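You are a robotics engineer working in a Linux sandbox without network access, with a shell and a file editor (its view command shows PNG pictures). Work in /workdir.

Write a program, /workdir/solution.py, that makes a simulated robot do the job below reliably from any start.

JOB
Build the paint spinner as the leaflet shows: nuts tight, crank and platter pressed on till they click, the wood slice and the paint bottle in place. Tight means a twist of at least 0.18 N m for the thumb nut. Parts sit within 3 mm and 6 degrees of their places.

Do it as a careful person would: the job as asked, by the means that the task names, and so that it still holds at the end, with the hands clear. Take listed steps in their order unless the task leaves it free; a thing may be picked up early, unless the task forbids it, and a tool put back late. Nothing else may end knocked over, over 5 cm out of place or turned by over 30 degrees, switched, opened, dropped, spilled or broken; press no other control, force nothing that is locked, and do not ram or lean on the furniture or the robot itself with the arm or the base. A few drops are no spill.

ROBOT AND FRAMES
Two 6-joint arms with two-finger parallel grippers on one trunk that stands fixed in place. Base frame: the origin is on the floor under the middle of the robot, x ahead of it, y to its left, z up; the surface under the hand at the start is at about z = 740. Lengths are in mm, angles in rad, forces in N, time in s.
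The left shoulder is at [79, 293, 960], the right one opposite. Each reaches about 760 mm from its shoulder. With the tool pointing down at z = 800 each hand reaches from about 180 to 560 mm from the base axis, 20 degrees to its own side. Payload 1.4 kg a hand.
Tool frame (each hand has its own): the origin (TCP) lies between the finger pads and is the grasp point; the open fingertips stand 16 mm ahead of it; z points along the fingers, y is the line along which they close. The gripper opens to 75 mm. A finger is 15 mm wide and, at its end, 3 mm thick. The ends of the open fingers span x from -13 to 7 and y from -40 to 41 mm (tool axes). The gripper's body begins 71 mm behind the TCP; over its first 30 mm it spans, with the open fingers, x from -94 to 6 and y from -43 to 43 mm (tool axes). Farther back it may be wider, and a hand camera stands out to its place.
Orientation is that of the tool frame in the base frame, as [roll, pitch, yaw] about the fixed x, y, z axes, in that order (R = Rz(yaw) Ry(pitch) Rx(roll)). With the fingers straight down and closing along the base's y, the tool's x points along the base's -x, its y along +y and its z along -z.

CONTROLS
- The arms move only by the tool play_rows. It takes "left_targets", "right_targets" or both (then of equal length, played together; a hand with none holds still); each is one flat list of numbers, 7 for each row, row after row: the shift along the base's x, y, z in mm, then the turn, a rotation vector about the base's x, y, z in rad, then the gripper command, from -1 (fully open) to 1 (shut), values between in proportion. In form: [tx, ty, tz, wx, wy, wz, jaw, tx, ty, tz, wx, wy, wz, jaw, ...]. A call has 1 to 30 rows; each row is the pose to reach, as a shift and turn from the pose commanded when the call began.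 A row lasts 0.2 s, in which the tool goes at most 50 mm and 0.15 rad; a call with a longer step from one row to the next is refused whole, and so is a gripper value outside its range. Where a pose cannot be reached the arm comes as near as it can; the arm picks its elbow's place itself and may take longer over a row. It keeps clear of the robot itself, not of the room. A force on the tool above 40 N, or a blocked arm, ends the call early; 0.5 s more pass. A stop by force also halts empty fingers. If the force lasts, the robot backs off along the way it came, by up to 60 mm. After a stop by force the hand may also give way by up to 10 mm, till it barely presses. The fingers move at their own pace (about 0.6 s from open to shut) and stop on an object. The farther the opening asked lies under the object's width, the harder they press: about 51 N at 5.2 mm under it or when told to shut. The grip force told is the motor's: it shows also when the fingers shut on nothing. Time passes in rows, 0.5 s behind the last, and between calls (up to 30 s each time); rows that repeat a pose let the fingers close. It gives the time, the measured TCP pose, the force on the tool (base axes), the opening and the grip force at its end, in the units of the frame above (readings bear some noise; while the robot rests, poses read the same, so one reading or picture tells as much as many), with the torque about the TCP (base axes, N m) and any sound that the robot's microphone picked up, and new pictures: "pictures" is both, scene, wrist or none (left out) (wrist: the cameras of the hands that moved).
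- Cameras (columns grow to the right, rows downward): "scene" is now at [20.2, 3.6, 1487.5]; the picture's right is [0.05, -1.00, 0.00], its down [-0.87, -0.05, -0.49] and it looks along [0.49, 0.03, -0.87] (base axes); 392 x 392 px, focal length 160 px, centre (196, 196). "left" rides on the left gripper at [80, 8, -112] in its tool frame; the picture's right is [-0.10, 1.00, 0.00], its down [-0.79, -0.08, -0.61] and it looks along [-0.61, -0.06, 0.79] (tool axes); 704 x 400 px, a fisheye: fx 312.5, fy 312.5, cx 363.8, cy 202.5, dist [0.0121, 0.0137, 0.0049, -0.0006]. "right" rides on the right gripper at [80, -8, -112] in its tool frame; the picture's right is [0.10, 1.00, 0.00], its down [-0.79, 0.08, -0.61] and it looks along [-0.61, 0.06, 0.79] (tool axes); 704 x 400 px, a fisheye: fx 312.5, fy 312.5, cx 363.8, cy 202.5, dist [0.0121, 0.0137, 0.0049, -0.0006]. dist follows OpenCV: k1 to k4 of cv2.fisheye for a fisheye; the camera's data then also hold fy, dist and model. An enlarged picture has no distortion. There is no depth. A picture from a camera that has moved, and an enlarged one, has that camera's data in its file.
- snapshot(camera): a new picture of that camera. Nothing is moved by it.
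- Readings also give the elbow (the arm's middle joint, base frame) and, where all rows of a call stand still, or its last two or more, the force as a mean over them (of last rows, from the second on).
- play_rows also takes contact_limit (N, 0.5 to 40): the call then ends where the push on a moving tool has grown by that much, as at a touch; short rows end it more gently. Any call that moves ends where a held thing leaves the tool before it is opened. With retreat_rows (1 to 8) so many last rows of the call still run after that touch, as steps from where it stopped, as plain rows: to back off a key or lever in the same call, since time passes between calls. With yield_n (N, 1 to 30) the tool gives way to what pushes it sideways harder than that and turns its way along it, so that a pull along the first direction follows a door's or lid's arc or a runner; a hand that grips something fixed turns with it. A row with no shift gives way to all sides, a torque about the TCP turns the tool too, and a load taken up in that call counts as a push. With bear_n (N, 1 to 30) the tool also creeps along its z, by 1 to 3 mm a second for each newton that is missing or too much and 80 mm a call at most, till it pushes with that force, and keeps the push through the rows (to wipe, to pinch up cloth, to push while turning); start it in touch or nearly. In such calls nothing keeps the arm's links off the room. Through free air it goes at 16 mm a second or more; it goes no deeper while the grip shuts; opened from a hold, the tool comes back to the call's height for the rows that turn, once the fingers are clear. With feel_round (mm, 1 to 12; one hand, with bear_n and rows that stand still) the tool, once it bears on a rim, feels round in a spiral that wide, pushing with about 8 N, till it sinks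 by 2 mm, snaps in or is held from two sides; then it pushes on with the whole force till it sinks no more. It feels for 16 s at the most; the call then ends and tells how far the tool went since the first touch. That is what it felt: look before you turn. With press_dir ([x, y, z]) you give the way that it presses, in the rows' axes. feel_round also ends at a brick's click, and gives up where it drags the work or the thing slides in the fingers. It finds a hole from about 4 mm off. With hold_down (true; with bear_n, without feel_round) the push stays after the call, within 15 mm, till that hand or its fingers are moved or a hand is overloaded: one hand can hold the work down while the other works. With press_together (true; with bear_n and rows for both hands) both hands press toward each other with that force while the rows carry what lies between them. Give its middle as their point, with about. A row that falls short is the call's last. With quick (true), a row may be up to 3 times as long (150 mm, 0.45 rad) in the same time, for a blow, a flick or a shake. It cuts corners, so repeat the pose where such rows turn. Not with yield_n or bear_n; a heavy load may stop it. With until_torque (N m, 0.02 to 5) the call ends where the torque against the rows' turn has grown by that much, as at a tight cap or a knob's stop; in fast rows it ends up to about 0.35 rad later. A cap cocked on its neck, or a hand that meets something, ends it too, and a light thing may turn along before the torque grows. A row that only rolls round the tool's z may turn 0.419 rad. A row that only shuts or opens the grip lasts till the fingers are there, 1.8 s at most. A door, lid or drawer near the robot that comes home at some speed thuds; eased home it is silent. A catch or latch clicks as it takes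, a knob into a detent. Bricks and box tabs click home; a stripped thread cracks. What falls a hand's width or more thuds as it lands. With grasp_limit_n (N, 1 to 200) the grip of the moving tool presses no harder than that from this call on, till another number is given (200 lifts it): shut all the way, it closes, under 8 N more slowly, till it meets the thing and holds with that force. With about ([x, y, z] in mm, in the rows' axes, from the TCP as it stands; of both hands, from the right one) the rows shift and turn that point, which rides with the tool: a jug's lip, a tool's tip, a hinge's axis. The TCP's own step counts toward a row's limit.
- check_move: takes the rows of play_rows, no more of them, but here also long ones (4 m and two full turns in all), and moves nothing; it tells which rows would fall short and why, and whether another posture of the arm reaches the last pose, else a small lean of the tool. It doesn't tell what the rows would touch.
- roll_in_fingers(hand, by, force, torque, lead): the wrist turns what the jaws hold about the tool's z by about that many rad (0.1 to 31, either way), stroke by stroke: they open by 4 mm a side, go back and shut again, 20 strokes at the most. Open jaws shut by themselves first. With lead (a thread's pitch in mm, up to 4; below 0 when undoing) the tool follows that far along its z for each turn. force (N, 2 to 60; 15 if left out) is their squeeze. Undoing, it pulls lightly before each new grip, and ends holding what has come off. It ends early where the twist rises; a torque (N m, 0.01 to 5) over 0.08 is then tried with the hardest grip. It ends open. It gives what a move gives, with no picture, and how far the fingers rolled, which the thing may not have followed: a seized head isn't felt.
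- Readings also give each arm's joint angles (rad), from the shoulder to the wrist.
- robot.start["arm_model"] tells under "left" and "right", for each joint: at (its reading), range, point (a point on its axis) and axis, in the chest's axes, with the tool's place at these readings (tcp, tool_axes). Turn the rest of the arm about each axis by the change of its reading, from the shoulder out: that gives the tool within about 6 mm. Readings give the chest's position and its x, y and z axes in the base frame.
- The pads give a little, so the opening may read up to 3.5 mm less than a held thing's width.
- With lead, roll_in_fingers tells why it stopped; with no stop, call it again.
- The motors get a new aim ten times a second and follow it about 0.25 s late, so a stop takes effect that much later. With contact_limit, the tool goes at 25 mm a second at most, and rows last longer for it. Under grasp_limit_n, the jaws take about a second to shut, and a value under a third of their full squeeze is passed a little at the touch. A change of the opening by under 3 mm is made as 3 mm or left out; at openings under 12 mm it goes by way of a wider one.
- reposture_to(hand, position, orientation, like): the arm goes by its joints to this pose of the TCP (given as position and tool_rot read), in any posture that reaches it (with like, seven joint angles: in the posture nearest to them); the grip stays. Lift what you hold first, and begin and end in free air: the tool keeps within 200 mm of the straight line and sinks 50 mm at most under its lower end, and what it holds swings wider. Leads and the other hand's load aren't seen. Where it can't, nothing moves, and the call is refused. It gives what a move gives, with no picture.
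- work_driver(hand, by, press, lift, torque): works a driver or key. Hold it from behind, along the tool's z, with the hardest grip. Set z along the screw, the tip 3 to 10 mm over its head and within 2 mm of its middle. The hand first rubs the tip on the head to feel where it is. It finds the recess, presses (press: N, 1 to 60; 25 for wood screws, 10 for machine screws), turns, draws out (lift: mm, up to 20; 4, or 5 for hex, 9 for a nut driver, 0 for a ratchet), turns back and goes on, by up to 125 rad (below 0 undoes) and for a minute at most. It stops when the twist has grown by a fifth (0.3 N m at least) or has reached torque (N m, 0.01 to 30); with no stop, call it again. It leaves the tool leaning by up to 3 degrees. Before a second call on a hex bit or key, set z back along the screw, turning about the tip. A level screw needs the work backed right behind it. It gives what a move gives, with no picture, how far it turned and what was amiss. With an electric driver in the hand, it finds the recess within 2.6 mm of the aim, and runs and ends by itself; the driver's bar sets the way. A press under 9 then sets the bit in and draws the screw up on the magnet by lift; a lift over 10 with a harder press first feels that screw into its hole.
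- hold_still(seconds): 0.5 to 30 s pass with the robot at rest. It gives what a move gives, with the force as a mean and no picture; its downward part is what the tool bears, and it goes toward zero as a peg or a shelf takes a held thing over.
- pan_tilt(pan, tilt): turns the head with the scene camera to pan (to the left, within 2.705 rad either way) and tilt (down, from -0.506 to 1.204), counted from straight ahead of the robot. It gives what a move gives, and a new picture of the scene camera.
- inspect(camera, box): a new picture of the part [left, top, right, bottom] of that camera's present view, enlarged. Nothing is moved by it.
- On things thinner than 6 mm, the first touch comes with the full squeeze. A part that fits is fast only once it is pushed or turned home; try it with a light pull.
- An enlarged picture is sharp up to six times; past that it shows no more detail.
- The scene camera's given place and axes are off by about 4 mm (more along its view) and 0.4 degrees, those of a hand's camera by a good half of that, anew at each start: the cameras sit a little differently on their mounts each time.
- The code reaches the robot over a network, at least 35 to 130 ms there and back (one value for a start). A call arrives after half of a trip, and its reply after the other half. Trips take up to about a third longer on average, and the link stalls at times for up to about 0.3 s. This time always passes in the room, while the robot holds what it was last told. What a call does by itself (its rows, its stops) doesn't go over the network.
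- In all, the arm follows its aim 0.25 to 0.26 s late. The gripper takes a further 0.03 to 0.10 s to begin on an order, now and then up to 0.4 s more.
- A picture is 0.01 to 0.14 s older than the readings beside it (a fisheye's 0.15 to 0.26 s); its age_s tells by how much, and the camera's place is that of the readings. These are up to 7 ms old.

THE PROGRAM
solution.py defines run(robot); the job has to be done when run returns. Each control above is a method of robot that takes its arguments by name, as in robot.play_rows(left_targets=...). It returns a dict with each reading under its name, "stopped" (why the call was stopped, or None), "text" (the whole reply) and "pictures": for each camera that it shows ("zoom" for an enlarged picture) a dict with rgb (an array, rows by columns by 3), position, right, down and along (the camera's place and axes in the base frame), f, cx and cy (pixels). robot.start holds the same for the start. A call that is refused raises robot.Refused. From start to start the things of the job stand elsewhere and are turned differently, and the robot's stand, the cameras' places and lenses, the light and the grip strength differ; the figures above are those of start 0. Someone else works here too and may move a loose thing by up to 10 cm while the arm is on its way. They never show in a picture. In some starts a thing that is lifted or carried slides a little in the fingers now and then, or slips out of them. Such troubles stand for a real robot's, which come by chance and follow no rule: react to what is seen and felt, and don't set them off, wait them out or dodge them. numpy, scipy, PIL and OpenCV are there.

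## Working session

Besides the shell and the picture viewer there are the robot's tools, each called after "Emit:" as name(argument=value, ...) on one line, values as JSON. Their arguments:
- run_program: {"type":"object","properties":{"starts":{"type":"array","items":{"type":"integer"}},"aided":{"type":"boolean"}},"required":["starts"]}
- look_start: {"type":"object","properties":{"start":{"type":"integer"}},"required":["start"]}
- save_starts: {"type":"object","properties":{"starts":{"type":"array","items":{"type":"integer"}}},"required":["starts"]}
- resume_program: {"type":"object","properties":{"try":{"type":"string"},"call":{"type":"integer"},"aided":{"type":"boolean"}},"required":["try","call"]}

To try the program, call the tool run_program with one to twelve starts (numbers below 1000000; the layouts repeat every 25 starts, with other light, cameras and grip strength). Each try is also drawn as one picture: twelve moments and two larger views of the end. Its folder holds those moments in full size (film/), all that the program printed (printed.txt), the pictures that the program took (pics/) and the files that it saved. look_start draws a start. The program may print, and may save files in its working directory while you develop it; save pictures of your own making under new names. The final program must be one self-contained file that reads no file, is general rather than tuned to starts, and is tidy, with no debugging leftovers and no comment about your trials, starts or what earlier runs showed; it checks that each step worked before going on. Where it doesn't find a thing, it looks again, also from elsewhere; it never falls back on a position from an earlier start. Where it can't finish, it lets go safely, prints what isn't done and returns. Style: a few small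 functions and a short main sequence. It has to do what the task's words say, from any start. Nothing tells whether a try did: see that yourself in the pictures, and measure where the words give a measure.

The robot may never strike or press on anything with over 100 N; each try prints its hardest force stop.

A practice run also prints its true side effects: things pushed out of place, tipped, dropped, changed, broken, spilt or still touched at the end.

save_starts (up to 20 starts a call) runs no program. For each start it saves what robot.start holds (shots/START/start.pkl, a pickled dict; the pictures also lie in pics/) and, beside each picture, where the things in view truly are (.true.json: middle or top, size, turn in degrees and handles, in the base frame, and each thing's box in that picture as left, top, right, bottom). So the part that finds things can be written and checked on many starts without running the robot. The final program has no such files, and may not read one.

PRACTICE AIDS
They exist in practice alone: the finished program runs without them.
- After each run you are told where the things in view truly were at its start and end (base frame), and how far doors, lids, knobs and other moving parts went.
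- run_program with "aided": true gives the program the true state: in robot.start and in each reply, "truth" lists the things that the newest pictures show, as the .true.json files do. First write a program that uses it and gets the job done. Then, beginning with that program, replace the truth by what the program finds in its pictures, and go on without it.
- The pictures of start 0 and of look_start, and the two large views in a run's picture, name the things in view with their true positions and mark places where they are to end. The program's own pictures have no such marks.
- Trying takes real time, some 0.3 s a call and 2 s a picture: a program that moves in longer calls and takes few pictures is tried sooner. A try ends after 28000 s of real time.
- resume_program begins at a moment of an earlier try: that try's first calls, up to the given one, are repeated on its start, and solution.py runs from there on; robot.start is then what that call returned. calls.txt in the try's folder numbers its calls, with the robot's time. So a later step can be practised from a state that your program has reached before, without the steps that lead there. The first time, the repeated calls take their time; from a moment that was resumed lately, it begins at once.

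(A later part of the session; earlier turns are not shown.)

View /tmp/o1.png

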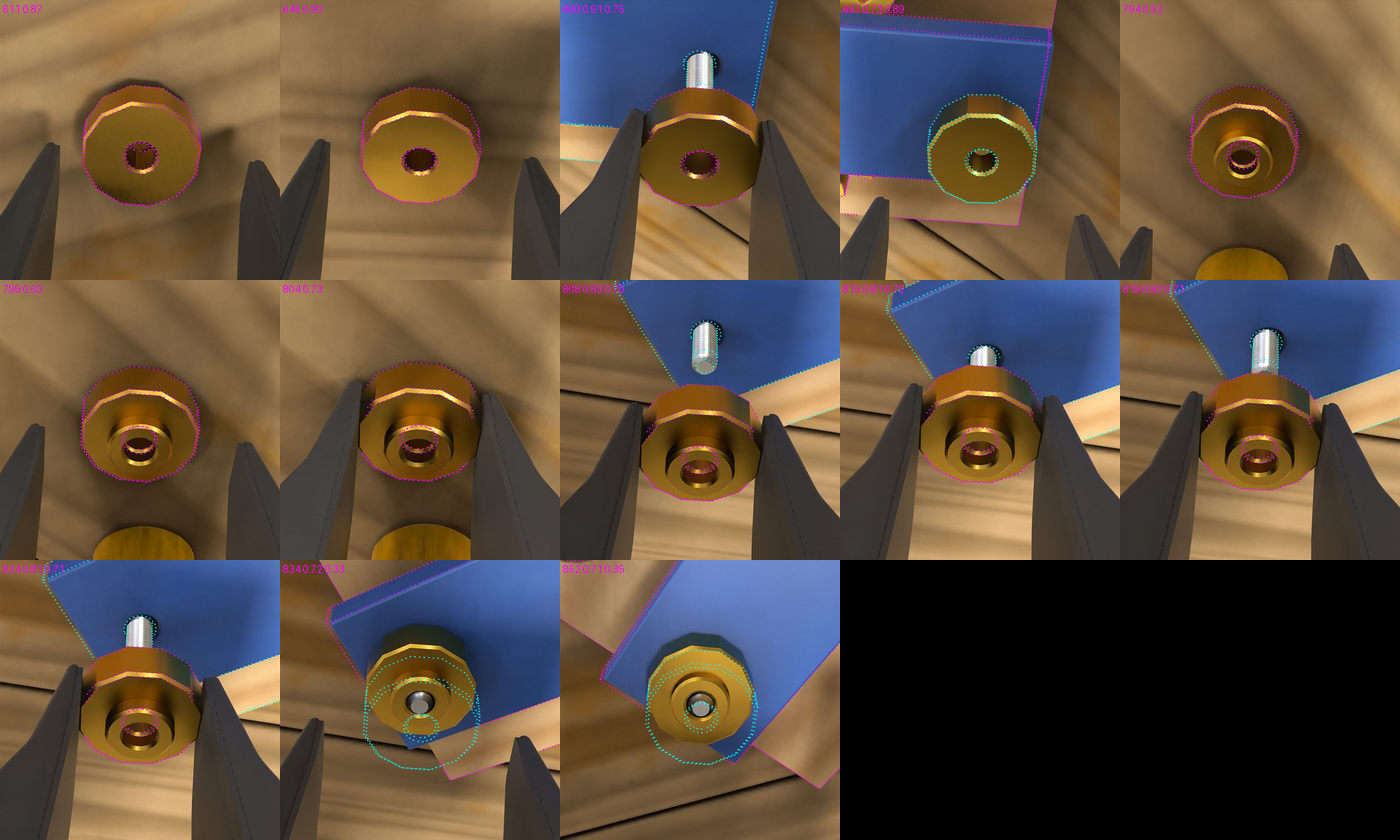

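```bash
cd /workdir/dev; wc -l src/*.py; cat src/a_geom.py src/b_view.py src/c_shape.py
```

```text
  118 src/a_geom.py
  211 src/b_view.py
  199 src/c_shape.py
  177 src/d_parts.py
  171 src/e_arm.py
  112 src/f_survey.py
  215 src/g_plan.py
  166 src/h_bench.py
  416 src/i_hand.py
 1785 total
import copy
import itertools
from collections import Counter
from contextlib import suppress
from dataclasses import dataclass

import cv2
import numpy as np
from scipy.spatial.transform import Rotation

TABLE_Z = 740.0
DEG = np.pi / 180
UP = np.array([0.0, 0.0, 1.0])


# ---------------------------------------------------------------- poses (4 x 4 matrices, mm)

def rot(vector):
    return Rotation.from_rotvec(vector).as_matrix()


def rotvec(matrix):
    return Rotation.from_matrix(matrix).as_rotvec()


def pose(position=(0, 0, 0), rotation=np.eye(3)):
    out = np.eye(4)
    out[:3, :3], out[:3, 3] = rotation, position
    return out


def upright(x, y, z, yaw=0.0):
    return pose((x, y, z), rot(UP * yaw))


def yaw_of(frame):
    return np.arctan2(frame[1, 0], frame[0, 0])


def on_table(frame):
    return upright(*frame[:2, 3], TABLE_Z, yaw_of(frame))


def inv(frame):
    return pose(-frame[:3, :3].T @ frame[:3, 3], frame[:3, :3].T)


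def apply(frame, points):
    return np.asarray(points) @ frame[:3, :3].T + frame[:3, 3]


def apart(a, b):
    """Level distance between two poses."""
    return np.linalg.norm(a[:2, 3] - b[:2, 3])


def lean_of(frame):
    return np.arccos(np.clip(frame[2, 2], -1, 1))


def shifted(frame, shift):
    return pose(frame[:3, 3] + shift, frame[:3, :3])


def wrap(angle, period=2 * np.pi):
    return (angle + period / 2) % period - period / 2


def unit(vectors):
    return vectors / (np.linalg.norm(vectors, axis=-1, keepdims=True) + 1e-9)


# ---------------------------------------------------------------- kinematics

SHOULDER = {"left": np.array([60.0, 300.0, 960.0]), "right": np.array([60.0, -300.0, 960.0])}
SHOULDER_OFFSET, UPPER_ARM, FOREARM, WRIST_LINK = 20.0, 264.0, 252.2, 74.0
WRIST_IN_TOOL = np.array([-44.0, 0.0, -166.3])
TOOL_DOWN = np.diag([-1.0, 1.0, -1.0])
PLATE_CORNER = np.array([160.0, 440.0, 880.0])


def tool_rotation(heading, tilt):
    """Fingers down, closing level and across the heading, tips leaning ahead by tilt."""
    return rot(UP * heading) @ rot([0, -tilt, 0]) @ TOOL_DOWN


def inverse_kinematics(side, tool):
    """Swing, shoulder, elbow bend, wrist pitch, wrist side and roll for tool poses, and the arm's stretch."""
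    x, y, z = (tool[..., :3, :3] @ WRIST_IN_TOOL + tool[..., :3, 3] - SHOULDER[side]).T
    swing = np.arctan2(y, x)
    hand = rot(-np.multiply.outer(swing, UP)) @ tool[..., :3, :3] @ TOOL_DOWN
    lean, aside = np.arctan2(-hand[..., 0, 2], hand[..., 2, 2]), np.arcsin(np.clip(-hand[..., 1, 2], -1, 1))
    roll = np.arctan2(hand[..., 1, 0], hand[..., 1, 1])
    out = np.hypot(x, y) - SHOULDER_OFFSET - WRIST_LINK * np.sin(lean)
    up = z + WRIST_LINK * np.cos(lean)
    stretch = np.hypot(out, up)
    bend = np.arccos(np.clip((stretch ** 2 - UPPER_ARM ** 2 - FOREARM ** 2) / (2 * UPPER_ARM * FOREARM), -1, 1))
    shoulder = np.arctan2(out, up) - np.arctan2(FOREARM * np.sin(bend), UPPER_ARM + FOREARM * np.cos(bend))
    return np.array([swing, shoulder, bend, np.pi - 0.240 - shoulder - bend - lean, aside, roll]), stretch


def forward_kinematics(side, joints):
    swing, shoulder, bend, pitch, aside, roll = joints
    lean = np.pi - 0.240 - shoulder - bend - pitch
    out = SHOULDER_OFFSET + UPPER_ARM * np.sin(shoulder) + FOREARM * np.sin(shoulder + bend) + WRIST_LINK * np.sin(lean)
    up = UPPER_ARM * np.cos(shoulder) + FOREARM * np.cos(shoulder + bend) - WRIST_LINK * np.cos(lean)
    wrist = SHOULDER[side] + np.transpose([out * np.cos(swing), out * np.sin(swing), up])
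    turn = Rotation.from_euler("ZYX", np.transpose([swing, -lean, aside])).as_matrix() @ rot(np.multiply.outer(roll, UP))
    tool = np.eye(4) + np.zeros((*np.shape(swing), 4, 4))
    tool[..., :3, :3], tool[..., :3, 3] = turn @ TOOL_DOWN, wrist - turn @ TOOL_DOWN @ WRIST_IN_TOOL
    return tool


def trunk_gap(side, tool):
    """How far the gripper's body and its camera stay from the plate that carries the arms, and from the shoulder."""
    body, camera = (tool[..., :3, :] @ [*point, 1] for point in ((-44, 0, -60), (80, 0, -112)))
    gaps = [np.linalg.norm(np.maximum(np.abs(point) - PLATE_CORNER, 0), axis=-1) for point in (body, camera)]
    return np.min([gaps[0] - 88, gaps[1] - 33, np.linalg.norm((camera - SHOULDER[side])[..., :2], axis=-1) - 105], axis=0)


# ---------------------------------------------------------------- pictures

class View:
    """A picture with its lens and the camera's pose in the world."""

    def __init__(self, picture):
        self.rgb = np.ascontiguousarray(picture["rgb"])
        self.focal, self.centre = picture["f"], np.array([picture["cx"], picture["cy"]]) - 0.5
        self.dist = picture.get("dist")
        u, _, v = np.linalg.svd(np.array([picture["right"], picture["down"], picture["along"]], float).T)
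        self.frame = pose(picture["position"], u @ v)
        self.free = np.full(self.rgb.shape[:2], 255, np.uint8)
        self.smoothed = {}

    def tones(self, scale):
        """The picture smoothed for its scale in pixels a millimetre, with contrast alike in light and shade."""
        sigma = max(0.6, round(0.15 * scale, 1))
        if sigma not in self.smoothed:
            self.smoothed[sigma] = np.log(blur(self.rgb.astype(np.float32), sigma) + 25)
        return self.smoothed[sigma]

    def without(self, things, margin):
        """The same view with these things masked out."""
        view = copy.copy(self)
        view.free = self.free.copy()
        for thing in things:
            for layer in thing.shape.layers:
                view.hide(apply(thing.frame, layer.hull), margin)
        return view

    def nudged(self, step):
        view = copy.copy(self)
        view.frame = nudged(self.frame, step, self.frame[:3, 3])
        return view

    def pixels(self, local):
        """Pixels of points given in the camera's axes; points behind it land far outside."""
        if self.dist is None:
            return self.centre + self.focal * local[..., :2] / np.maximum(local[..., 2:], 1e-3)
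        radius = np.linalg.norm(local[..., :2], axis=-1, keepdims=True) + 1e-9
        angle = np.arctan2(radius, local[..., 2:])
        bent = angle * np.polyval([*self.dist[::-1], 1], angle ** 2)
        return self.centre + self.focal * local[..., :2] * np.where(angle < 1.12, bent, 9) / radius

    def project(self, points):
        return self.pixels(apply(inv(self.frame), points))

    def sample(self, image, pixels):
        return cv2.remap(image, np.clip(pixels, -9, 9999).astype(np.float32), None, cv2.INTER_LINEAR)

    def sees(self, pixels):
        return self.sample(self.free, np.atleast_3d(pixels.T).T).reshape(pixels.shape[:-1]) == 255

    def hide(self, points, margin=2):
        """Mark the convex outline of these world points as not to be used."""
        local = apply(inv(self.frame), points)
        pixels = self.pixels(local[local[:, 2] > 5])
        pixels = pixels[np.abs(pixels).max(axis=1) < 2500]
        if len(pixels) > 2:
            hull = cv2.convexHull(np.round(pixels).astype(np.int32))
            cv2.fillConvexPoly(self.free, hull, 0)
            cv2.polylines(self.free, [hull], True, 0, 2 * margin)


def blur(image, sigma, valid=None):
    if valid is None:
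        return cv2.GaussianBlur(image, (0, 0), sigma)
    weight = valid.astype(np.float32)
    return blur(image * weight[..., None], sigma) / (blur(weight, sigma)[..., None] + 1e-4)


def grain(rgb, valid):
    """Fine brightness and colour pattern of a surface, free of shading and exposure."""
    logs = np.log(rgb.astype(np.float32) + 10)
    logs = np.dstack([logs[..., 1], 2 * (logs[..., 0] - logs[..., 2])])
    return np.tanh((blur(logs, 0.9, valid) - blur(logs, 6, valid)) * 10) * valid[..., None]


def robust_step(jacobian, residual, scale, prior, offset):
    """Gauss-Newton step with Cauchy weights; prior holds the standard deviation of each unknown."""
    step = np.zeros(len(prior))
    for width in (4, 2, 1, 1, 1):
        miss = (residual - jacobian @ step).reshape(len(residual), -1)
        weight = 1 / (1 + (miss ** 2).sum(axis=1) / (width * scale) ** 2)
        rows = (jacobian.T * np.sqrt(weight) / scale).T.reshape(-1, len(prior))
        wanted = (residual.T * np.sqrt(weight) / scale).T.ravel()
        normal = rows.T @ rows + np.diag(1 / prior ** 2)
        step = np.linalg.solve(normal, rows.T @ wanted - offset / prior ** 2)
    return step, weight, np.linalg.inv(normal)


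def nudged(frame, step, pivot):
    """The frame after a small shift and a turn about the pivot."""
    return pose(pivot + step[:3], rot(step[3:])) @ pose(-pivot) @ frame


def motion_jacobian(points, pivot):
    """How points move with the six numbers that nudged() takes."""
    turn = np.cross(np.eye(3), (points - pivot)[:, None, :]).transpose(0, 2, 1)
    return np.concatenate([np.broadcast_to(np.eye(3), turn.shape), turn], axis=2)


def table_jacobian(places, eye):
    """How the table points that a camera sees move when it is nudged."""
    rays = places - eye
    level = np.broadcast_to(np.eye(2), (len(rays), 2, 2))
    return np.concatenate([level, -(rays[:, :2] / rays[:, 2:])[..., None]], axis=2) @ motion_jacobian(places, eye)


class TableMap:
    """The table top seen from straight above, one pixel a millimetre. Its wood grain tells where a hand camera is."""

    ORIGIN, SHAPE, HALF = np.array([100, -760]), (800, 1520), 14

    def __init__(self, views):
        rows, columns = np.indices(self.SHAPE, np.float32)
        self.grid = np.dstack([rows + self.ORIGIN[0], columns + self.ORIGIN[1], 0 * rows + TABLE_Z]).astype(np.float32)
        self.eye = views[0].frame[:3, 3]
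        self.rgb, self.seen = np.zeros(self.grid.shape, np.float32), np.zeros(self.SHAPE, bool)
        for view in views:
            self.paste(view)
        cy, cx = self.eye[:2] - self.ORIGIN + 0.5
        self.view = View({"rgb": self.rgb, "f": self.eye[2] - TABLE_Z, "cx": cx, "cy": cy, "position": self.eye,
                          "right": (0, 1, 0), "down": (1, 0, 0), "along": (0, 0, -1)})
        self.view.free = self.seen * np.uint8(255)
        self.grain = self.usable = None

    def paste(self, view):
        pixels = view.project(self.grid)
        rgb, inside = view.sample(view.rgb, pixels).astype(np.float32), view.sees(pixels)
        shared = inside & self.seen
        if shared.sum() > 200:
            rgb *= np.median((self.rgb[shared] + 1) / (rgb[shared] + 1), axis=0)
        new = inside & ~self.seen
        self.rgb[new], self.seen[new] = rgb[new], True

    def cell(self, points):
        return np.clip(np.round(np.asarray(points)[..., :2] - self.ORIGIN).astype(int), 0, np.array(self.SHAPE) - 1)

    def learn_grain(self, bare):
        self.usable, self.grain = bare, grain(self.rgb, bare)

    def matches(self, view, reach):
        """Patches of the picture found again on the map: their places, shifts and how sharply these are fixed."""
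        eye, half = view.frame[:3, 3], self.HALF
        span = min(420.0, 3.5 * (eye[2] - TABLE_Z))
        edge = half + reach
        low = np.maximum(self.cell(eye - span), edge)
        high = np.minimum(self.cell(eye + span), np.array(self.SHAPE) - edge - 1)
        area = np.s_[low[0]:high[0], low[1]:high[1]]
        grid = self.grid[area]
        pixels = view.project(grid)
        valid = view.sees(pixels) & (np.linalg.norm(grid[..., :2] - eye[:2], axis=2) < span)
        flat = grain(view.sample(blur(view.rgb, max(0.3, 0.4 * view.focal / (1.5 * (eye[2] - TABLE_Z)))), pixels), valid)
        whole = cv2.blur((valid & self.usable[area]).astype(np.float32), (2 * half + 1,) * 2, borderType=cv2.BORDER_CONSTANT)
        stride = max(8, int(np.sqrt((whole > 0.9).sum() / (150 if reach > 6 else 350))))
        found = []
        for i, j in np.argwhere(whole[half:-half:stride, half:-half:stride] > 0.9) * stride + half:
            row, column = low + (i, j)
            score = cv2.matchTemplate(self.grain[row - edge:row + edge + 1, column - edge:column + edge + 1],
                                      flat[i - half:i + half + 1, j - half:j + half + 1], cv2.TM_CCORR_NORMED)
            a, b = np.unravel_index(score.argmax(), score.shape)
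            if score[a, b] < 0.6 or min(a, b) == 0 or max(a, b) == 2 * reach:
                continue
            s = score[a - 1:a + 2, b - 1:b + 2].astype(float)
            cross = (s[0, 2] + s[2, 0] - s[0, 0] - s[2, 2]) / 4
            curve = np.array([[2 * s[1, 1] - s[0, 1] - s[2, 1], cross], [cross, 2 * s[1, 1] - s[1, 0] - s[1, 2]]])
            if np.linalg.eigvalsh(curve)[0] > 0.002:
                fine = np.linalg.solve(curve, [(s[2, 1] - s[0, 1]) / 2, (s[1, 2] - s[1, 0]) / 2]).clip(-1, 1)
                sharp = np.linalg.cholesky(curve / (1.02 - s[1, 1]) / 2).T
                found.append((grid[i, j], np.array([a, b]) - reach + fine, sharp))
        return [np.array(column, float) for column in zip(*found)]

    def locate(self, view, reach):
        """Correct the view's pose; returns the covariance of the fix about the camera, or None."""
        start, offset = view.frame, np.zeros(6)
        prior = np.array([3, 3, 3, 0.02, 0.02, 0.02]) * reach / 6
        for window in [w for w in (30, 12, 5) if w <= reach] + [2]:
            found = self.matches(view, window)
            if not found or len(found[0]) < 12:
                break
            places, shifts, sharp = found
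            if window > 5:
                _, agree = cv2.findHomography(places[:, :2], places[:, :2] + shifts, cv2.RANSAC, 2.0)
                if agree is None or agree.sum() < 12:
                    break
                places, shifts, sharp = (column[agree.ravel() > 0] for column in found)
            eye = view.frame[:3, 3]
            step, weight, spread = robust_step(sharp @ table_jacobian(places, eye), (sharp @ shifts[..., None])[..., 0],
                                               0.1 * window + 0.1, prior, offset)
            view.frame, offset = nudged(view.frame, step, eye), offset + step
            if window == 2 and (weight > 0.5).sum() >= 12:
                self.quality = (weight > 0.5).sum(), len(weight)  # dbg
                return spread
        view.frame = start
        return None

    def tilt_error(self, views):
        """The turn of the scene camera that makes the map agree with these located hand pictures."""
        rows, misses = [], []
        for k, view in enumerate(views):
            places, shifts, sharp = self.matches(view, 3)
            row = np.zeros((len(places), 2, 2 + 6 * len(views)))
            row[..., :2] = -table_jacobian(places, self.eye)[..., 3:5]
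            row[..., 2 + 6 * k:8 + 6 * k] = table_jacobian(places, view.frame[:3, 3])
            rows.append(sharp @ row)
            misses.append((sharp @ shifts[..., None])[..., 0])
        prior = np.r_[0.01, 0.01, [10, 10, 10, 0.03, 0.03, 0.03] * len(views)]
        return robust_step(np.vstack(rows), np.vstack(misses), 0.3, prior, 0 * prior)[0][:2]


# ---------------------------------------------------------------- shapes, and fitting them to pictures

def circle(radius, x=0.0, y=0.0, corners=48, first=0.0):
    turns = first + np.arange(corners) * 2 * np.pi / corners
    return np.c_[x + radius * np.cos(turns), y + radius * np.sin(turns)]


def rectangle(length, width):
    corners = np.array([[1, -1], [1, 1], [-1, 1], [-1, -1]]) * [length / 2, width / 2]
    return np.linspace(corners, np.roll(corners, -1, axis=0), 6, endpoint=False, axis=1).reshape(-1, 2)


def box_points(*spans, step=np.inf):
    return np.array(list(itertools.product(*(np.linspace(a, b, 2 + int(abs(b - a) // step)) for a, b in spans))))


def cog(teeth, *flank):
    """A gear's outline from one tooth flank, given as (radius, half thickness) from root to tip."""
    tooth = [(r, -w) for r, w in flank] + list(flank[::-1])
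    return np.vstack([tooth @ rot(-UP * 2 * np.pi * k / teeth)[:2, :2] for k in range(teeth)])


class Layer:
    """An anticlockwise outline, less its holes, that stands between two heights. A thin one shows its top rim only."""

    CELL, BORDER = 0.25, 20

    def __init__(self, low, high, outline, *holes):
        self.low, self.high, self.loops = low, high, [outline] + [hole[::-1] for hole in holes]
        self.hull = np.vstack([np.c_[outline, 0 * outline[:, 0] + z] for z in (low, high)])
        self.corner = outline.min(axis=0) - self.BORDER
        inside = np.zeros(np.int32((outline.max(axis=0) + self.BORDER - self.corner) / self.CELL) + 1, np.uint8)
        cv2.fillPoly(inside, [np.int32((loop - self.corner)[:, ::-1] / self.CELL * 8) for loop in self.loops], 1, shift=3)
        self.flat = self.CELL * (cv2.distanceTransform(1 - inside, cv2.DIST_L2, 5) - cv2.distanceTransform(inside, cv2.DIST_L2, 5))

    def moved(self, frame):
        loops = [loop @ frame[:2, :2].T + frame[:2, 3] for loop in self.loops]
        return Layer(self.low + frame[2, 3], self.high + frame[2, 3], loops[0], *(hole[::-1] for hole in loops[1:]))

    def level_gap(self, points):
        cell = np.clip(np.int32((points[..., :2] - self.corner) / self.CELL + 0.5), 0, np.array(self.flat.shape) - 1)
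        return self.flat[cell[..., 0], cell[..., 1]]

    def gap(self, points):
        """Distance from the layer or what lies under it."""
        return np.maximum(self.level_gap(points), points[..., 2] - self.high)

    def hides(self, points, eye, margin):
        heights = np.linspace(self.low, self.high, int((self.high - self.low) / 1.2) + 2)
        part = (heights - points[:, 2:]) / (eye[2] - points[:, 2:])
        crossings = points[:, None, :2] + part[..., None] * (eye - points)[:, None, :2]
        return ((self.level_gap(crossings) < margin) & (part > 0) & (part < 1)).any(axis=1)

    def edges(self, eye, spacing):
        """Rows of point, tangent and outward direction along the rims and down the outline as seen from eye."""
        rows = []
        for loop in self.loops:
            sides = np.roll(loop, -1, axis=0) - loop
            ends = np.r_[0, np.cumsum(np.linalg.norm(sides, axis=1))]
            along = np.arange(spacing / 2, ends[-1], spacing)
            k = np.searchsorted(ends, along) - 1
            out = np.c_[unit(sides)[:, ::-1] * [1, -1], 0 * ends[1:]]
            points = loop[k] + unit(sides[k]) * (along - ends[k])[:, None]
            for z in (self.high, self.low)[:1 + (self.high - self.low > 1.1)]:
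                rows.append(np.c_[points, 0 * k + z, unit(sides[k]), 0 * k, out[k] + UP])
            facing = ((eye[:2] - loop) * out[:, :2]).sum(axis=1) > 0
            if loop is self.loops[0] and self.high - self.low > 1.1:
                for k in np.flatnonzero(facing != np.roll(facing, 1)):
                    rows += [[[*loop[k], z, *UP, *unit(out[k] + out[k - 1])]]
                             for z in np.arange(self.low + spacing / 2, self.high, spacing)]
        return np.vstack(rows)


class Shape:
    def __init__(self, *layers):
        self.layers = layers
        self.height = max(layer.high for layer in layers)
        self.hull = np.vstack([layer.hull for layer in layers])
        self.radius = np.linalg.norm(self.hull[:, :2], axis=1).max()

    def hides(self, frame, points, eye, margin):
        """Which of these points the shape, at this pose, hides from the eye."""
        points, eye = apply(inv(frame), points), apply(inv(frame), eye)
        return np.any([layer.hides(points, eye, margin) for layer in self.layers], axis=0)

    def footprint(self):
        """Level points that fill the shape's outline."""
        points = box_points(*zip(self.hull.min(axis=0)[:2], self.hull.max(axis=0)[:2]), (0, 0), step=12)[::2]
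        inside = np.min([layer.gap(points) for layer in self.layers], axis=0) < 0.5
        return np.vstack([points[inside], max(self.layers, key=lambda layer: layer.flat.size).hull[::6] * [1, 1, 0]])

    def edges(self, frame, view, others=(), spacing=1.5):
        """Points and tangents, in the shape's frame, of the edges that the view shows."""
        eye = view.frame[:3, 3]
        rows = np.vstack([layer.edges(apply(inv(frame), eye), spacing) for layer in self.layers])
        rows = rows[view.sees(view.project(apply(frame, rows[:, :3])))]
        rows = rows[~self.hides(frame, apply(frame, rows[:, :3] + 0.4 * rows[:, 6:]), eye, 0)]
        for other in others:
            rows = rows[~other.shape.hides(other.frame, apply(frame, rows[:, :3] + 1.2 * rows[:, 6:]), eye, 0.8)]
        return rows[:, :3], rows[:, 3:6]


def edge_normals(view, points, tangents):
    pixels = view.project(points)
    return pixels, unit(view.project(points + 0.1 * tangents) - pixels)[:, ::-1] * [1, -1]


def scale_at(view, frame):
    return view.focal / np.linalg.norm(frame[:3, 3] - view.frame[:3, 3])


def doubled(normals):
    x, y = normals.T
    return np.c_[x * x - y * y, 2 * x * y]


def edge_directions(view, scale):
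    """For each pixel the doubled angle of the edge there, as a vector as long as the edge is clear (0 to 1)."""
    gx, gy = (cv2.Scharr(view.tones(scale), cv2.CV_32F, *axis) / 32 * max(1, 0.3 * scale) for axis in ((1, 0), (0, 1)))
    xx, yy, xy = (gx * gx).sum(axis=2), (gy * gy).sum(axis=2), (gx * gy).sum(axis=2)
    return blur(np.dstack([xx - yy, 2 * xy]) / (xx + yy + 0.05 ** 2)[..., None], max(0.5, 0.3 * scale))


def search(view, shape, frame, reach, turns=(0.0,), others=(), directions=None):
    """The best of the shape's level shifts and turns, and how well its edges match there."""
    if directions is None:
        directions = edge_directions(view, scale_at(view, frame))
    steps = np.arange(-reach, reach + 0.1, 1.0)
    shifts = np.array([(x, y, 0) for x in steps for y in steps])
    best = (-1.0, frame)
    for turn in turns:
        turned = frame @ upright(0, 0, 0, turn)
        points, tangents = shape.edges(turned, view, others, max(1.5, shape.radius / 25))
        if len(points) < 10:
            continue
        points = apply(turned, points)
        _, normals = edge_normals(view, points, tangents @ turned[:3, :3].T)
        scores = (view.sample(directions, view.project(points + shifts[:, None])) * doubled(normals)).sum(axis=2).mean(axis=1)
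        if scores.max() > best[0]:
            best = scores.max(), shifted(turned, shifts[scores.argmax()])
    return best


def evidence(views, shape, frame, others=()):
    """How well a picture's edges run like the shape's (up to 1), taken over those of the direction that fits worst."""
    best = 0.0
    for view in views:
        points, tangents = shape.edges(frame, view, others)
        if len(points) >= 12:
            pixels, normals = edge_normals(view, apply(frame, points), tangents @ frame[:3, :3].T)
            scores = (view.sample(edge_directions(view, scale_at(view, frame)), pixels[None])[0] * doubled(normals)).sum(axis=1)
            by_direction = np.linalg.solve(normals.T @ normals + np.eye(2), normals.T * scores @ normals)
            best = max(best, np.linalg.eigvals(by_direction).real.min())
    return best


def edge_misses(view, image, points, tangents, window):
    """How far, in mm across each edge, the picture shows it from where it is expected; how the miss changes as
    the point moves; and how clear the edge is."""
    pixels, normals = edge_normals(view, points, tangents)
    change = np.stack([((view.project(points + 0.1 * axis) - pixels) * normals).sum(axis=1) * 10 for axis in np.eye(3)], 1)
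    scale = np.linalg.norm(change, axis=1) + 1e-6
    across = np.arange(-16, 17) / 12 * window
    lines = pixels[:, None] + normals[:, None] * (scale[:, None] * across)[..., None]
    beside = (normals[:, ::-1] * [1, -1] * scale[:, None] * 0.4)[:, None]
    profile = sum(view.sample(image, lines + k * beside) for k in (-1, 0, 1)) / 3
    slope = np.linalg.norm(profile[:, 2:] - profile[:, :-2], axis=2) / (window / 6 * np.minimum(scale, 3.3))[:, None]
    peaks = (slope[:, 1:-1] >= slope[:, 2:]) & (slope[:, 1:-1] > slope[:, :-2])
    k = (peaks * np.sqrt(slope[:, 1:-1]) * np.exp(-(across[2:-2] / window) ** 2)).argmax(axis=1)
    left, middle, right = (slope[np.arange(len(k)), k + n] for n in range(3))
    miss = across[k + 2] + window / 24 * np.clip((right - left) / (2 * middle - left - right + 1e-9), -1, 1)
    clear = middle ** 2 / (middle ** 2 + 0.03 ** 2) * peaks.any(axis=1) * view.sees(lines[np.arange(len(k)), k + 2])
    return miss, change / scale[:, None], clear


def refine(views, shape, frame, prior, others=(), windows=(2.0, 1.2, 0.8)):
    """Fit the shape's edges; prior gives the freedom of shift and turn. Returns the pose and the share matched."""
    pivot, offset, share = frame[:3, 3], np.zeros(6), 0.0
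    images = [view.tones(scale_at(view, frame)) for view in views]
    for window in windows:
        rows, misses, clears = [], [], []
        for view, image in zip(views, images):
            points, tangents = shape.edges(frame, view, others, 1.0)
            if len(points):
                points = apply(frame, points)
                miss, change, clear = edge_misses(view, image, points, tangents @ frame[:3, :3].T, window)
                rows.append((change[:, None] @ motion_jacobian(points, pivot))[:, 0] * np.sqrt(clear)[:, None])
                misses.append(miss * np.sqrt(clear))
                clears.append(clear)
        if not rows:
            return frame, 0.0
        step, weight, _ = robust_step(np.vstack(rows), np.concatenate(misses), 0.1 + 0.15 * window, np.array(prior), offset)
        frame, offset, share = nudged(frame, step, pivot), offset + step, np.mean(weight * np.concatenate(clears))
    return frame, share


ON_TABLE = (1.0, 1.0, 1e-4, 1e-6, 1e-6, 0.05)
```

```bash
cd /workdir/dev; cat src/d_parts.py src/e_arm.py
```

```text
# ---------------------------------------------------------------- the kit (outlines stop short of the bevels)

BOARD_TOP, ROW_Y, WELL = 18.0, 5.0, (112.0, -43.0)
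STUDS, AXLES = (-122.0, 122.0), (-60.2, 6.4, 48.5)
ROUND = 0


@dataclass(eq=False)
class Pinch:
    """A way to take hold of a thing."""
    width: float             # between the fingers
    height: float            # of the fingertips over the thing's underside
    at: tuple = (0.0, 0.0)
    turns: tuple = (0.0,)

    @property
    def opening(self):
        return min(75.0, self.width + 14)


@dataclass(eq=False)
class Kind:
    name: str
    count: int
    tint: tuple              # logarithm of its colour over that of the table's wood
    symmetry: int            # how often it looks the same in a full turn
    shape: Shape
    pinches: list
    least: float = 0.18      # evidence that a picture has to give of it

    def alike(self, frame):
        """The poses that put such a thing in the same place."""
        count = self.symmetry or 24
        return frame[..., None, :, :] @ [upright(0, 0, 0, 2 * np.pi * k / count) for k in range(count)]


@dataclass(eq=False)
class Thing:
    kind: Kind
    frame: np.ndarray
    shape: Shape


def gear(teeth, height):
    pitch = 1.75 * teeth
    flank = (pitch - 4.5, 2.3), (pitch - 0.4, 2.4), (pitch + 2.85, 0.7)
    return Shape(Layer(0.4, 9.6, cog(teeth, *flank)), Layer(9.6, height - 0.8, circle(8.9), circle(4.25)))


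def base_shape():
    layers = [Layer(0.5, 17.5, rectangle(280, 134), circle(14.9, *WELL))]
    for places, radius, tip, height in (STUDS, 2.9, 2.0, 61.0), (AXLES, 3.95, 2.5, 45.6):
        for x in places:
            layers += [Layer(BOARD_TOP, height - 2.7, circle(radius, x, ROW_Y)),
                       Layer(height - 0.2, height, circle(tip, x, ROW_Y))]
    return Shape(*layers)


def cover_shape():
    holes = [circle(3.75, x) for x in STUDS] + [circle(9.8, x) for x in AXLES]
    return Shape(Layer(0.5, 7.5, rectangle(272, 42), *holes), Layer(7.5, 11.1, circle(14.9, AXLES[2]), holes[-1]))


def ring(low, high, *radii):
    return Layer(low, high, *map(circle, radii))


def tube(height, outer, inner):
    return Shape(ring(0.65, height - 0.75, outer, inner), ring(height - 0.7, height, outer - 0.6, inner + 0.65))


def nut_shape():
    def dodecagons(*radii):
        return [circle(radius, corners=12, first=15 * DEG) for radius in radii]

    return Shape(Layer(4.5, 12.3, *dodecagons(13, 3.3)), Layer(12.3, 13, *dodecagons(12.4, 3.9)))


def crank_shape():
    arm = np.vstack([circle(18, corners=12)[3:10], circle(8.5, 31.5, corners=12)[[10, 11, 0, 1, 2]]])
    handle = [Layer(z - 1, z, circle(radius, 31.5)) for z, radius in ((18.7, 6.4), (35.1, 7.4), (39.1, 4.95))]
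    return Shape(Layer(12.5, 18.4, arm), ring(1.5, 8.7, 17.9), *handle)


BASE = Kind("base", 1, (0.27, 0.27, 0.3), 1, base_shape(), [Pinch(8, 22, (AXLES[1], ROW_Y), np.arange(24) * 15 * DEG)])
COVER = Kind("cover", 1, (-0.56, -0.07, 0.72), 1, cover_shape(), [Pinch(42, 1.5, (0, 0), (0, np.pi))], 0.36)
GUARD = Kind("splash guard", 1, (0.11, 0.29, 0.58), ROUND,
             Shape(ring(1, 34.6, 54, 50.8), ring(0.8, 2.6, 50.8, 15.6)), [Pinch(3, 22, (0, 52.4), (0, np.pi))])
LARGE_GEAR = Kind("large gear", 1, (0.31, 0.29, -0.7), 24, gear(24, 38), [Pinch(18, 15)])
PLATTER = Kind("platter", 1, (-0.86, 0.13, 0.5), ROUND,
               Shape(ring(16.5, 20.5, 28.9, 24.8), ring(13.5, 16.5, 28.9), ring(0.8, 13.5, 13)), [Pinch(58, 10)])
MEDIUM_GEAR = Kind("medium gear", 1, (-0.72, 0, -0.18), 14, gear(14, 21), [Pinch(18, 11.5)])
SLICE = Kind("wood slice", 1, (0.41, 0.44, 0.48), ROUND, Shape(ring(15.6, 16.1, 21.9), ring(0.8, 14.9, 24)), [Pinch(48, 9)])
SMALL_GEAR = Kind("small gear", 1, (-0.17, -1.0, -0.88), 10, gear(10, 38), [Pinch(18, 15)])
CRANK = Kind("crank", 1, (0.44, 0.11, -0.18), 1, crank_shape(),
             [Pinch(36, 4, (0, 0), (0, np.pi)), Pinch(58, 8, (11, 0), (-np.pi / 2, np.pi / 2))])
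BOTTLE = Kind("paint bottle", 1, (0.19, 0.07, -1.35), ROUND,
              Shape(ring(1.1, 43.7, 14.1), ring(51.6, 61.8, 8.1), ring(61.8, 77.5, 1.6)), [Pinch(28, 30)])
NUT = Kind("thumb nut", 2, (0.1, 0.05, -0.55), 12, nut_shape(), [Pinch(25.5, 5.5)])
WASHER = Kind("washer", 3, (0.32, 0.5, 0.8), ROUND, tube(8, 11, 4.35), [Pinch(22, 1.5)])
SLEEVE = Kind("sleeve", 2, (-1.2, -1.05, -0.73), ROUND, tube(22, 9, 3.35), [Pinch(18, 4)])
PUSH_POINT = Kind("point to push on", 0, (), ROUND, Shape(ring(0, 0, 1)), [Pinch(0, 0, (3, 0))])
GEARS = LARGE_GEAR, MEDIUM_GEAR, SMALL_GEAR
PARTS = COVER, LARGE_GEAR, PLATTER, MEDIUM_GEAR, SLICE, SMALL_GEAR, CRANK, BOTTLE, NUT, WASHER, SLEEVE


@dataclass(eq=False)
class Seat:
    """A part's place on the base. Entry is the height over it at which the part first meets its pin or rim,
    rise the height at which it rests until it is screwed or pressed home."""
    kind: Kind
    x: float
    y: float
    z: float
    entry: float
    rise: float = 0.0
    yaw: float = 0.0

    def frame(self):
        return upright(self.x, self.y, self.z + self.rise, self.yaw)


def assembly(seats):
    return Shape(*BASE.shape.layers, *(layer.moved(seat.frame()) for seat in seats for layer in seat.kind.shape.layers))


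def leaflet_steps():
    large, medium, small = AXLES
    return [*(Seat(WASHER, x, ROW_Y, 18, 27.6) for x in AXLES),
            *(Seat(kind, x, ROW_Y, 26, 19.6) for kind, x in zip(GEARS, AXLES)),
            *(Seat(SLEEVE, x, ROW_Y, 18, 43) for x in STUDS),
            Seat(COVER, 0, ROW_Y, 40, 24),
            *(Seat(NUT, x, ROW_Y, 48, 7.5, rise=5.5) for x in STUDS),
            Seat(CRANK, large, ROW_Y, 55, 7, rise=2),
            Seat(GUARD, small, ROW_Y, 48, 4),
            Seat(PLATTER, small, ROW_Y, 55, 7, rise=2),
            Seat(SLICE, small, ROW_Y, 70.5, 5),
            Seat(BOTTLE, *WELL, 6, 12)]


# ---------------------------------------------------------------- the hand (tool frame)

# Cross-sections of a finger: z, x on the camera's side, x on the far side, thickness.
FINGER = np.array([[16, 5.6, -1.9, 2.9], [10, 6, -8.9, 3.7], [0, 7, -17.2, 4.7], [-10, 8, -23.9, 5.4],
                   [-28, 9, -34.8, 10.8], [-45, 10, -75.8, 17.1], [-60, 12, -94, 23]])
BODY = box_points((-94, 10), (-48, 48), (-68, -100), step=15)


def finger_sections(width, sign):
    return np.array([box_points((near, far), (sign * width / 2, sign * (width / 2 + thick)), (z, z))[::2]
                     for z, near, far, thick in FINGER])


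def hand_points(width):
    """Points all over the fingers, the gripper's body, its camera and the camera's line of sight."""
    points = [BODY, box_points((68, 94), (-22, 22), (-98, -126), step=11), np.linspace((28, 0, -35), (80, 0, -112), 10)]
    for z in np.r_[16:-12:-3, -15:-60:-6]:
        near, far, thick = (np.interp(-z, -FINGER[:, 0], column) for column in FINGER.T[1:])
        side = box_points((near, far - 3), (width / 2, width / 2 + thick), (z, z), step=7)[::2]
        points += [side, side * [1, -1, 1]]
    return np.vstack(points)


class FingerOutline:
    """The edges of the fingers that stand out in the hand's own picture."""

    def __init__(self, width):
        corners = [finger_sections(width, sign)[:-1] for sign in (1, -1)]
        lines = [np.vstack([c[::-1, 2], c[:1, 0], c[:, 1]]) for c in corners]
        ends = np.vstack([np.stack([line[:-1], line[1:]], axis=1) for line in lines])
        self.points = np.linspace(ends[:, 0], ends[:, 1], 17)[1::2].reshape(-1, 3)
        self.tangents = np.tile(unit(ends[:, 1] - ends[:, 0]), (8, 1))

    def edges(self, *_):
        return self.points, self.tangents


# ---------------------------------------------------------------- arms

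class Failure(Exception):
    """A step did not go as planned."""


class Stopped(Failure):
    """A move ended early."""


def heading_of(tool):
    return np.arctan2(-tool[0, 1], tool[1, 1])


class Arm:
    """One arm. Its readings are off by a shift and by a few degrees in the wrist's joints; pictures tell by how much.
    Its joints trail their commands, so each is led by its lag in the way that it last went, and by its sag."""

    LAG = np.array([3, 13, 9, 5, 4, 5]) * 1e-3

    def __init__(self, bench, side):
        self.bench, self.side, self.opening = bench, side, 75.0
        self.slip, self.twist, self.sag = np.zeros(3), np.zeros(6), np.zeros(6)
        self.held = self.pinch = self.grasp = self.source = self.last_grip = None
        self.misses = Counter()
        self.start_afresh()
        view = View(bench.state["pictures"][side])
        fingers, _ = refine([view], FingerOutline(self.told("width")), self.aim, (3, 3, 3, 1e-5, 1e-5, 1e-5),
                            windows=(5, 3, 1.5, 1))
        self.mount = inv(fingers) @ view.frame
        self.first_view, self.first_reading = self.masked(view), self.aim

    def start_afresh(self):
        self.aim, self.lead = self.reading(), np.zeros(6)
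        self.start_from_here()

    def start_from_here(self):
        """Let the next move begin where the hand is, not where it was sent."""
        self.goal = self.joints_now()

    def told(self, name):
        return self.bench.state[f"{self.side}_{name}"]

    def holds(self):
        return max(self.pinch.width - 4.5, 0.7) < self.told("width") < self.pinch.width + 3

    def reading(self):
        return pose(self.told("position"), Rotation.from_euler("xyz", self.told("tool_rot")).as_matrix())

    def joints_now(self):
        return inverse_kinematics(self.side, self.reading())[0]

    def joints(self, tools):
        """The joint readings, and the arm's stretch, at true poses of the tool."""
        joints, stretch = inverse_kinematics(self.side, pose(-self.slip) @ tools)
        return (joints.T - self.twist).T, stretch

    def pose_at(self, joints):
        return shifted(forward_kinematics(self.side, joints + self.twist), self.slip)

    def tool(self):
        return self.pose_at(self.joints_now())

    def learn(self, camera, reading):
        """Take over the correction that a located picture gives."""
        true, joints = camera @ inv(self.mount), inverse_kinematics(self.side, reading)[0]
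        wrists = [Rotation.from_matrix(rot(-UP * joints[0]) @ frame[:3, :3] @ TOOL_DOWN) for frame in (true, reading)]
        self.twist[3:] = wrap(wrists[0].as_euler("YXZ") - wrists[1].as_euler("YXZ"))
        self.slip = self.slip + true[:3, 3] - self.pose_at(joints)[:3, 3]

    def limits(self, tools, spare):
        """Whether these poses are near enough for the arm, and whether they are far enough from the trunk.
        Spare (1 for a working pose) leaves room for corrections."""
        joints, stretch = self.joints(tools)
        return ((stretch < 511 - 12 * spare) & (joints[3] < 1.5 - 0.05 * spare),
                trunk_gap(self.side, forward_kinematics(self.side, joints)) > 1 + 6 * spare)

    def reaches(self, tools, spare):
        return np.logical_and(*self.limits(tools, spare))

    def within_reach(self, frame, spare):
        inward = unit((SHOULDER[self.side] - frame[:3, 3]) * [1, 1, 0])
        for _ in range(200):
            near, far = self.limits(frame, spare)
            if near and far:
                break
            frame = shifted(frame, (1, 0, 0) if near else inward)
        return frame

    def line(self, start, end, step):
        """Poses along a straight line, turning the way that the wrist can."""
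        swings = [self.joints(frame)[0][0] for frame in (start, end)]
        turn = swings[1] + wrap(heading_of(end) - swings[1]) - swings[0] - wrap(heading_of(start) - swings[0])
        shift, rest = end[:3, 3] - start[:3, 3], rotvec(rot(-UP * turn) @ end[:3, :3] @ start[:3, :3].T)
        count = int(max(np.linalg.norm(shift) / step, np.hypot(turn, np.linalg.norm(rest)) / min(0.125, step / 80))) + 1
        return [pose(start[:3, 3] + shift * part, rot(UP * turn * part) @ rot(rest * part) @ start[:3, :3])
                for part in np.arange(1, count + 1) / count]

    def command(self):
        """The pose to send for the goal."""
        joints = self.goal + self.lead * self.LAG + self.sag
        joints[2:4] = max(joints[2], 0.24), min(joints[3], 1.53)
        return forward_kinematics(self.side, joints)

    def play(self, aims, **options):
        """Play commanded poses, one a row, or more where a row would be too long."""
        rows = []
        for last, aim in zip([self.aim] + aims, aims):
            move = inv(last) @ aim
            fits = np.linalg.norm(move[:3, 3]) < 49 and np.linalg.norm(rotvec(move[:3, :3])) < 0.147
            rows += [aim] if fits else self.line(last, aim, 45)
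        jaw = float(np.clip(1 - self.opening / 37.5, -1, 1))
        for part in np.array_split(rows, (len(rows) + 20) // 21):
            targets = [[*(aim[:3, 3] - self.aim[:3, 3]), *rotvec(aim[:3, :3] @ self.aim[:3, :3].T), jaw] for aim in part]
            reply = self.bench.call("play_rows", **{f"{self.side}_targets": np.ravel(targets).tolist()}, **options)
            self.aim = part[-1]
            if reply["stopped"]:
                self.start_afresh()
                raise Stopped(reply["stopped"])
            if "out of reach" in reply["text"]:
                self.start_from_here()
                self.aim = self.command()
                raise Failure(f"the {self.side} arm fell short")

    def move(self, *targets, step=35, pause=True, **options):
        """Go through true poses of the tool."""
        aims = []
        for target in targets:
            for frame in self.line(self.pose_at(self.goal), target, step):
                last, self.goal = self.goal, self.joints(self.within_reach(frame, 0.5 * (step > 20)))[0]
                self.lead = np.clip(self.lead + (self.goal - last) / 2e-3, -1, 1)
                aims.append(self.command())
            aims += aims[-1:] * pause
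        self.play(aims, **options)

    def settle(self, target, level=1.2, height=2.0):
        """Go to a pose in free air, again and again till the hand is that near it."""
        gain, most = (0.8, 0.06) if self.held and self.held.kind is BASE else (0.2, 0.008)
        for _ in range(4):
            self.move(target, step=6)
            goal, tool = self.pose_at(self.goal), self.tool()
            miss, turn = (goal - tool)[:3, 3], rotvec(goal[:3, :3] @ tool[:3, :3].T)
            note("  settle", miss, turn / DEG, self.sag * 1e3)  # dbg
            if np.linalg.norm(miss[:2]) < level and abs(miss[2]) < height and np.linalg.norm(turn) < 1.2 * DEG:
                break
            self.sag = np.clip(self.sag + gain * (self.goal - self.joints_now()), -most, most)
            self.start_from_here()

    def set_jaw(self, width, **options):
        self.opening = width
        self.play([self.aim] * 3, **options)

    def picture(self, box=None):
        """The hand camera's picture, or an enlarged part of it."""
        if box is None:
            return self.masked(View(self.bench.call("snapshot", camera=self.side)["pictures"][self.side]))
        return self.masked(View(self.bench.call("inspect", camera=self.side, box=list(map(float, box)))["pictures"]["zoom"]))

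    def masked(self, view):
        """The view at the camera's true pose, with the hand itself masked out."""
        tool = self.tool()
        view.frame = tool @ self.mount
        view.call = len(LOGGED.log) - 1  # dbg
        for sign in (1, -1):
            sections = finger_sections(self.told("width"), sign)
            for pair in zip(sections, sections[1:]):
                view.hide(apply(tool, np.vstack(pair)), int(view.focal / 130))
        view.hide(apply(tool, BODY), 6)
        return view
```

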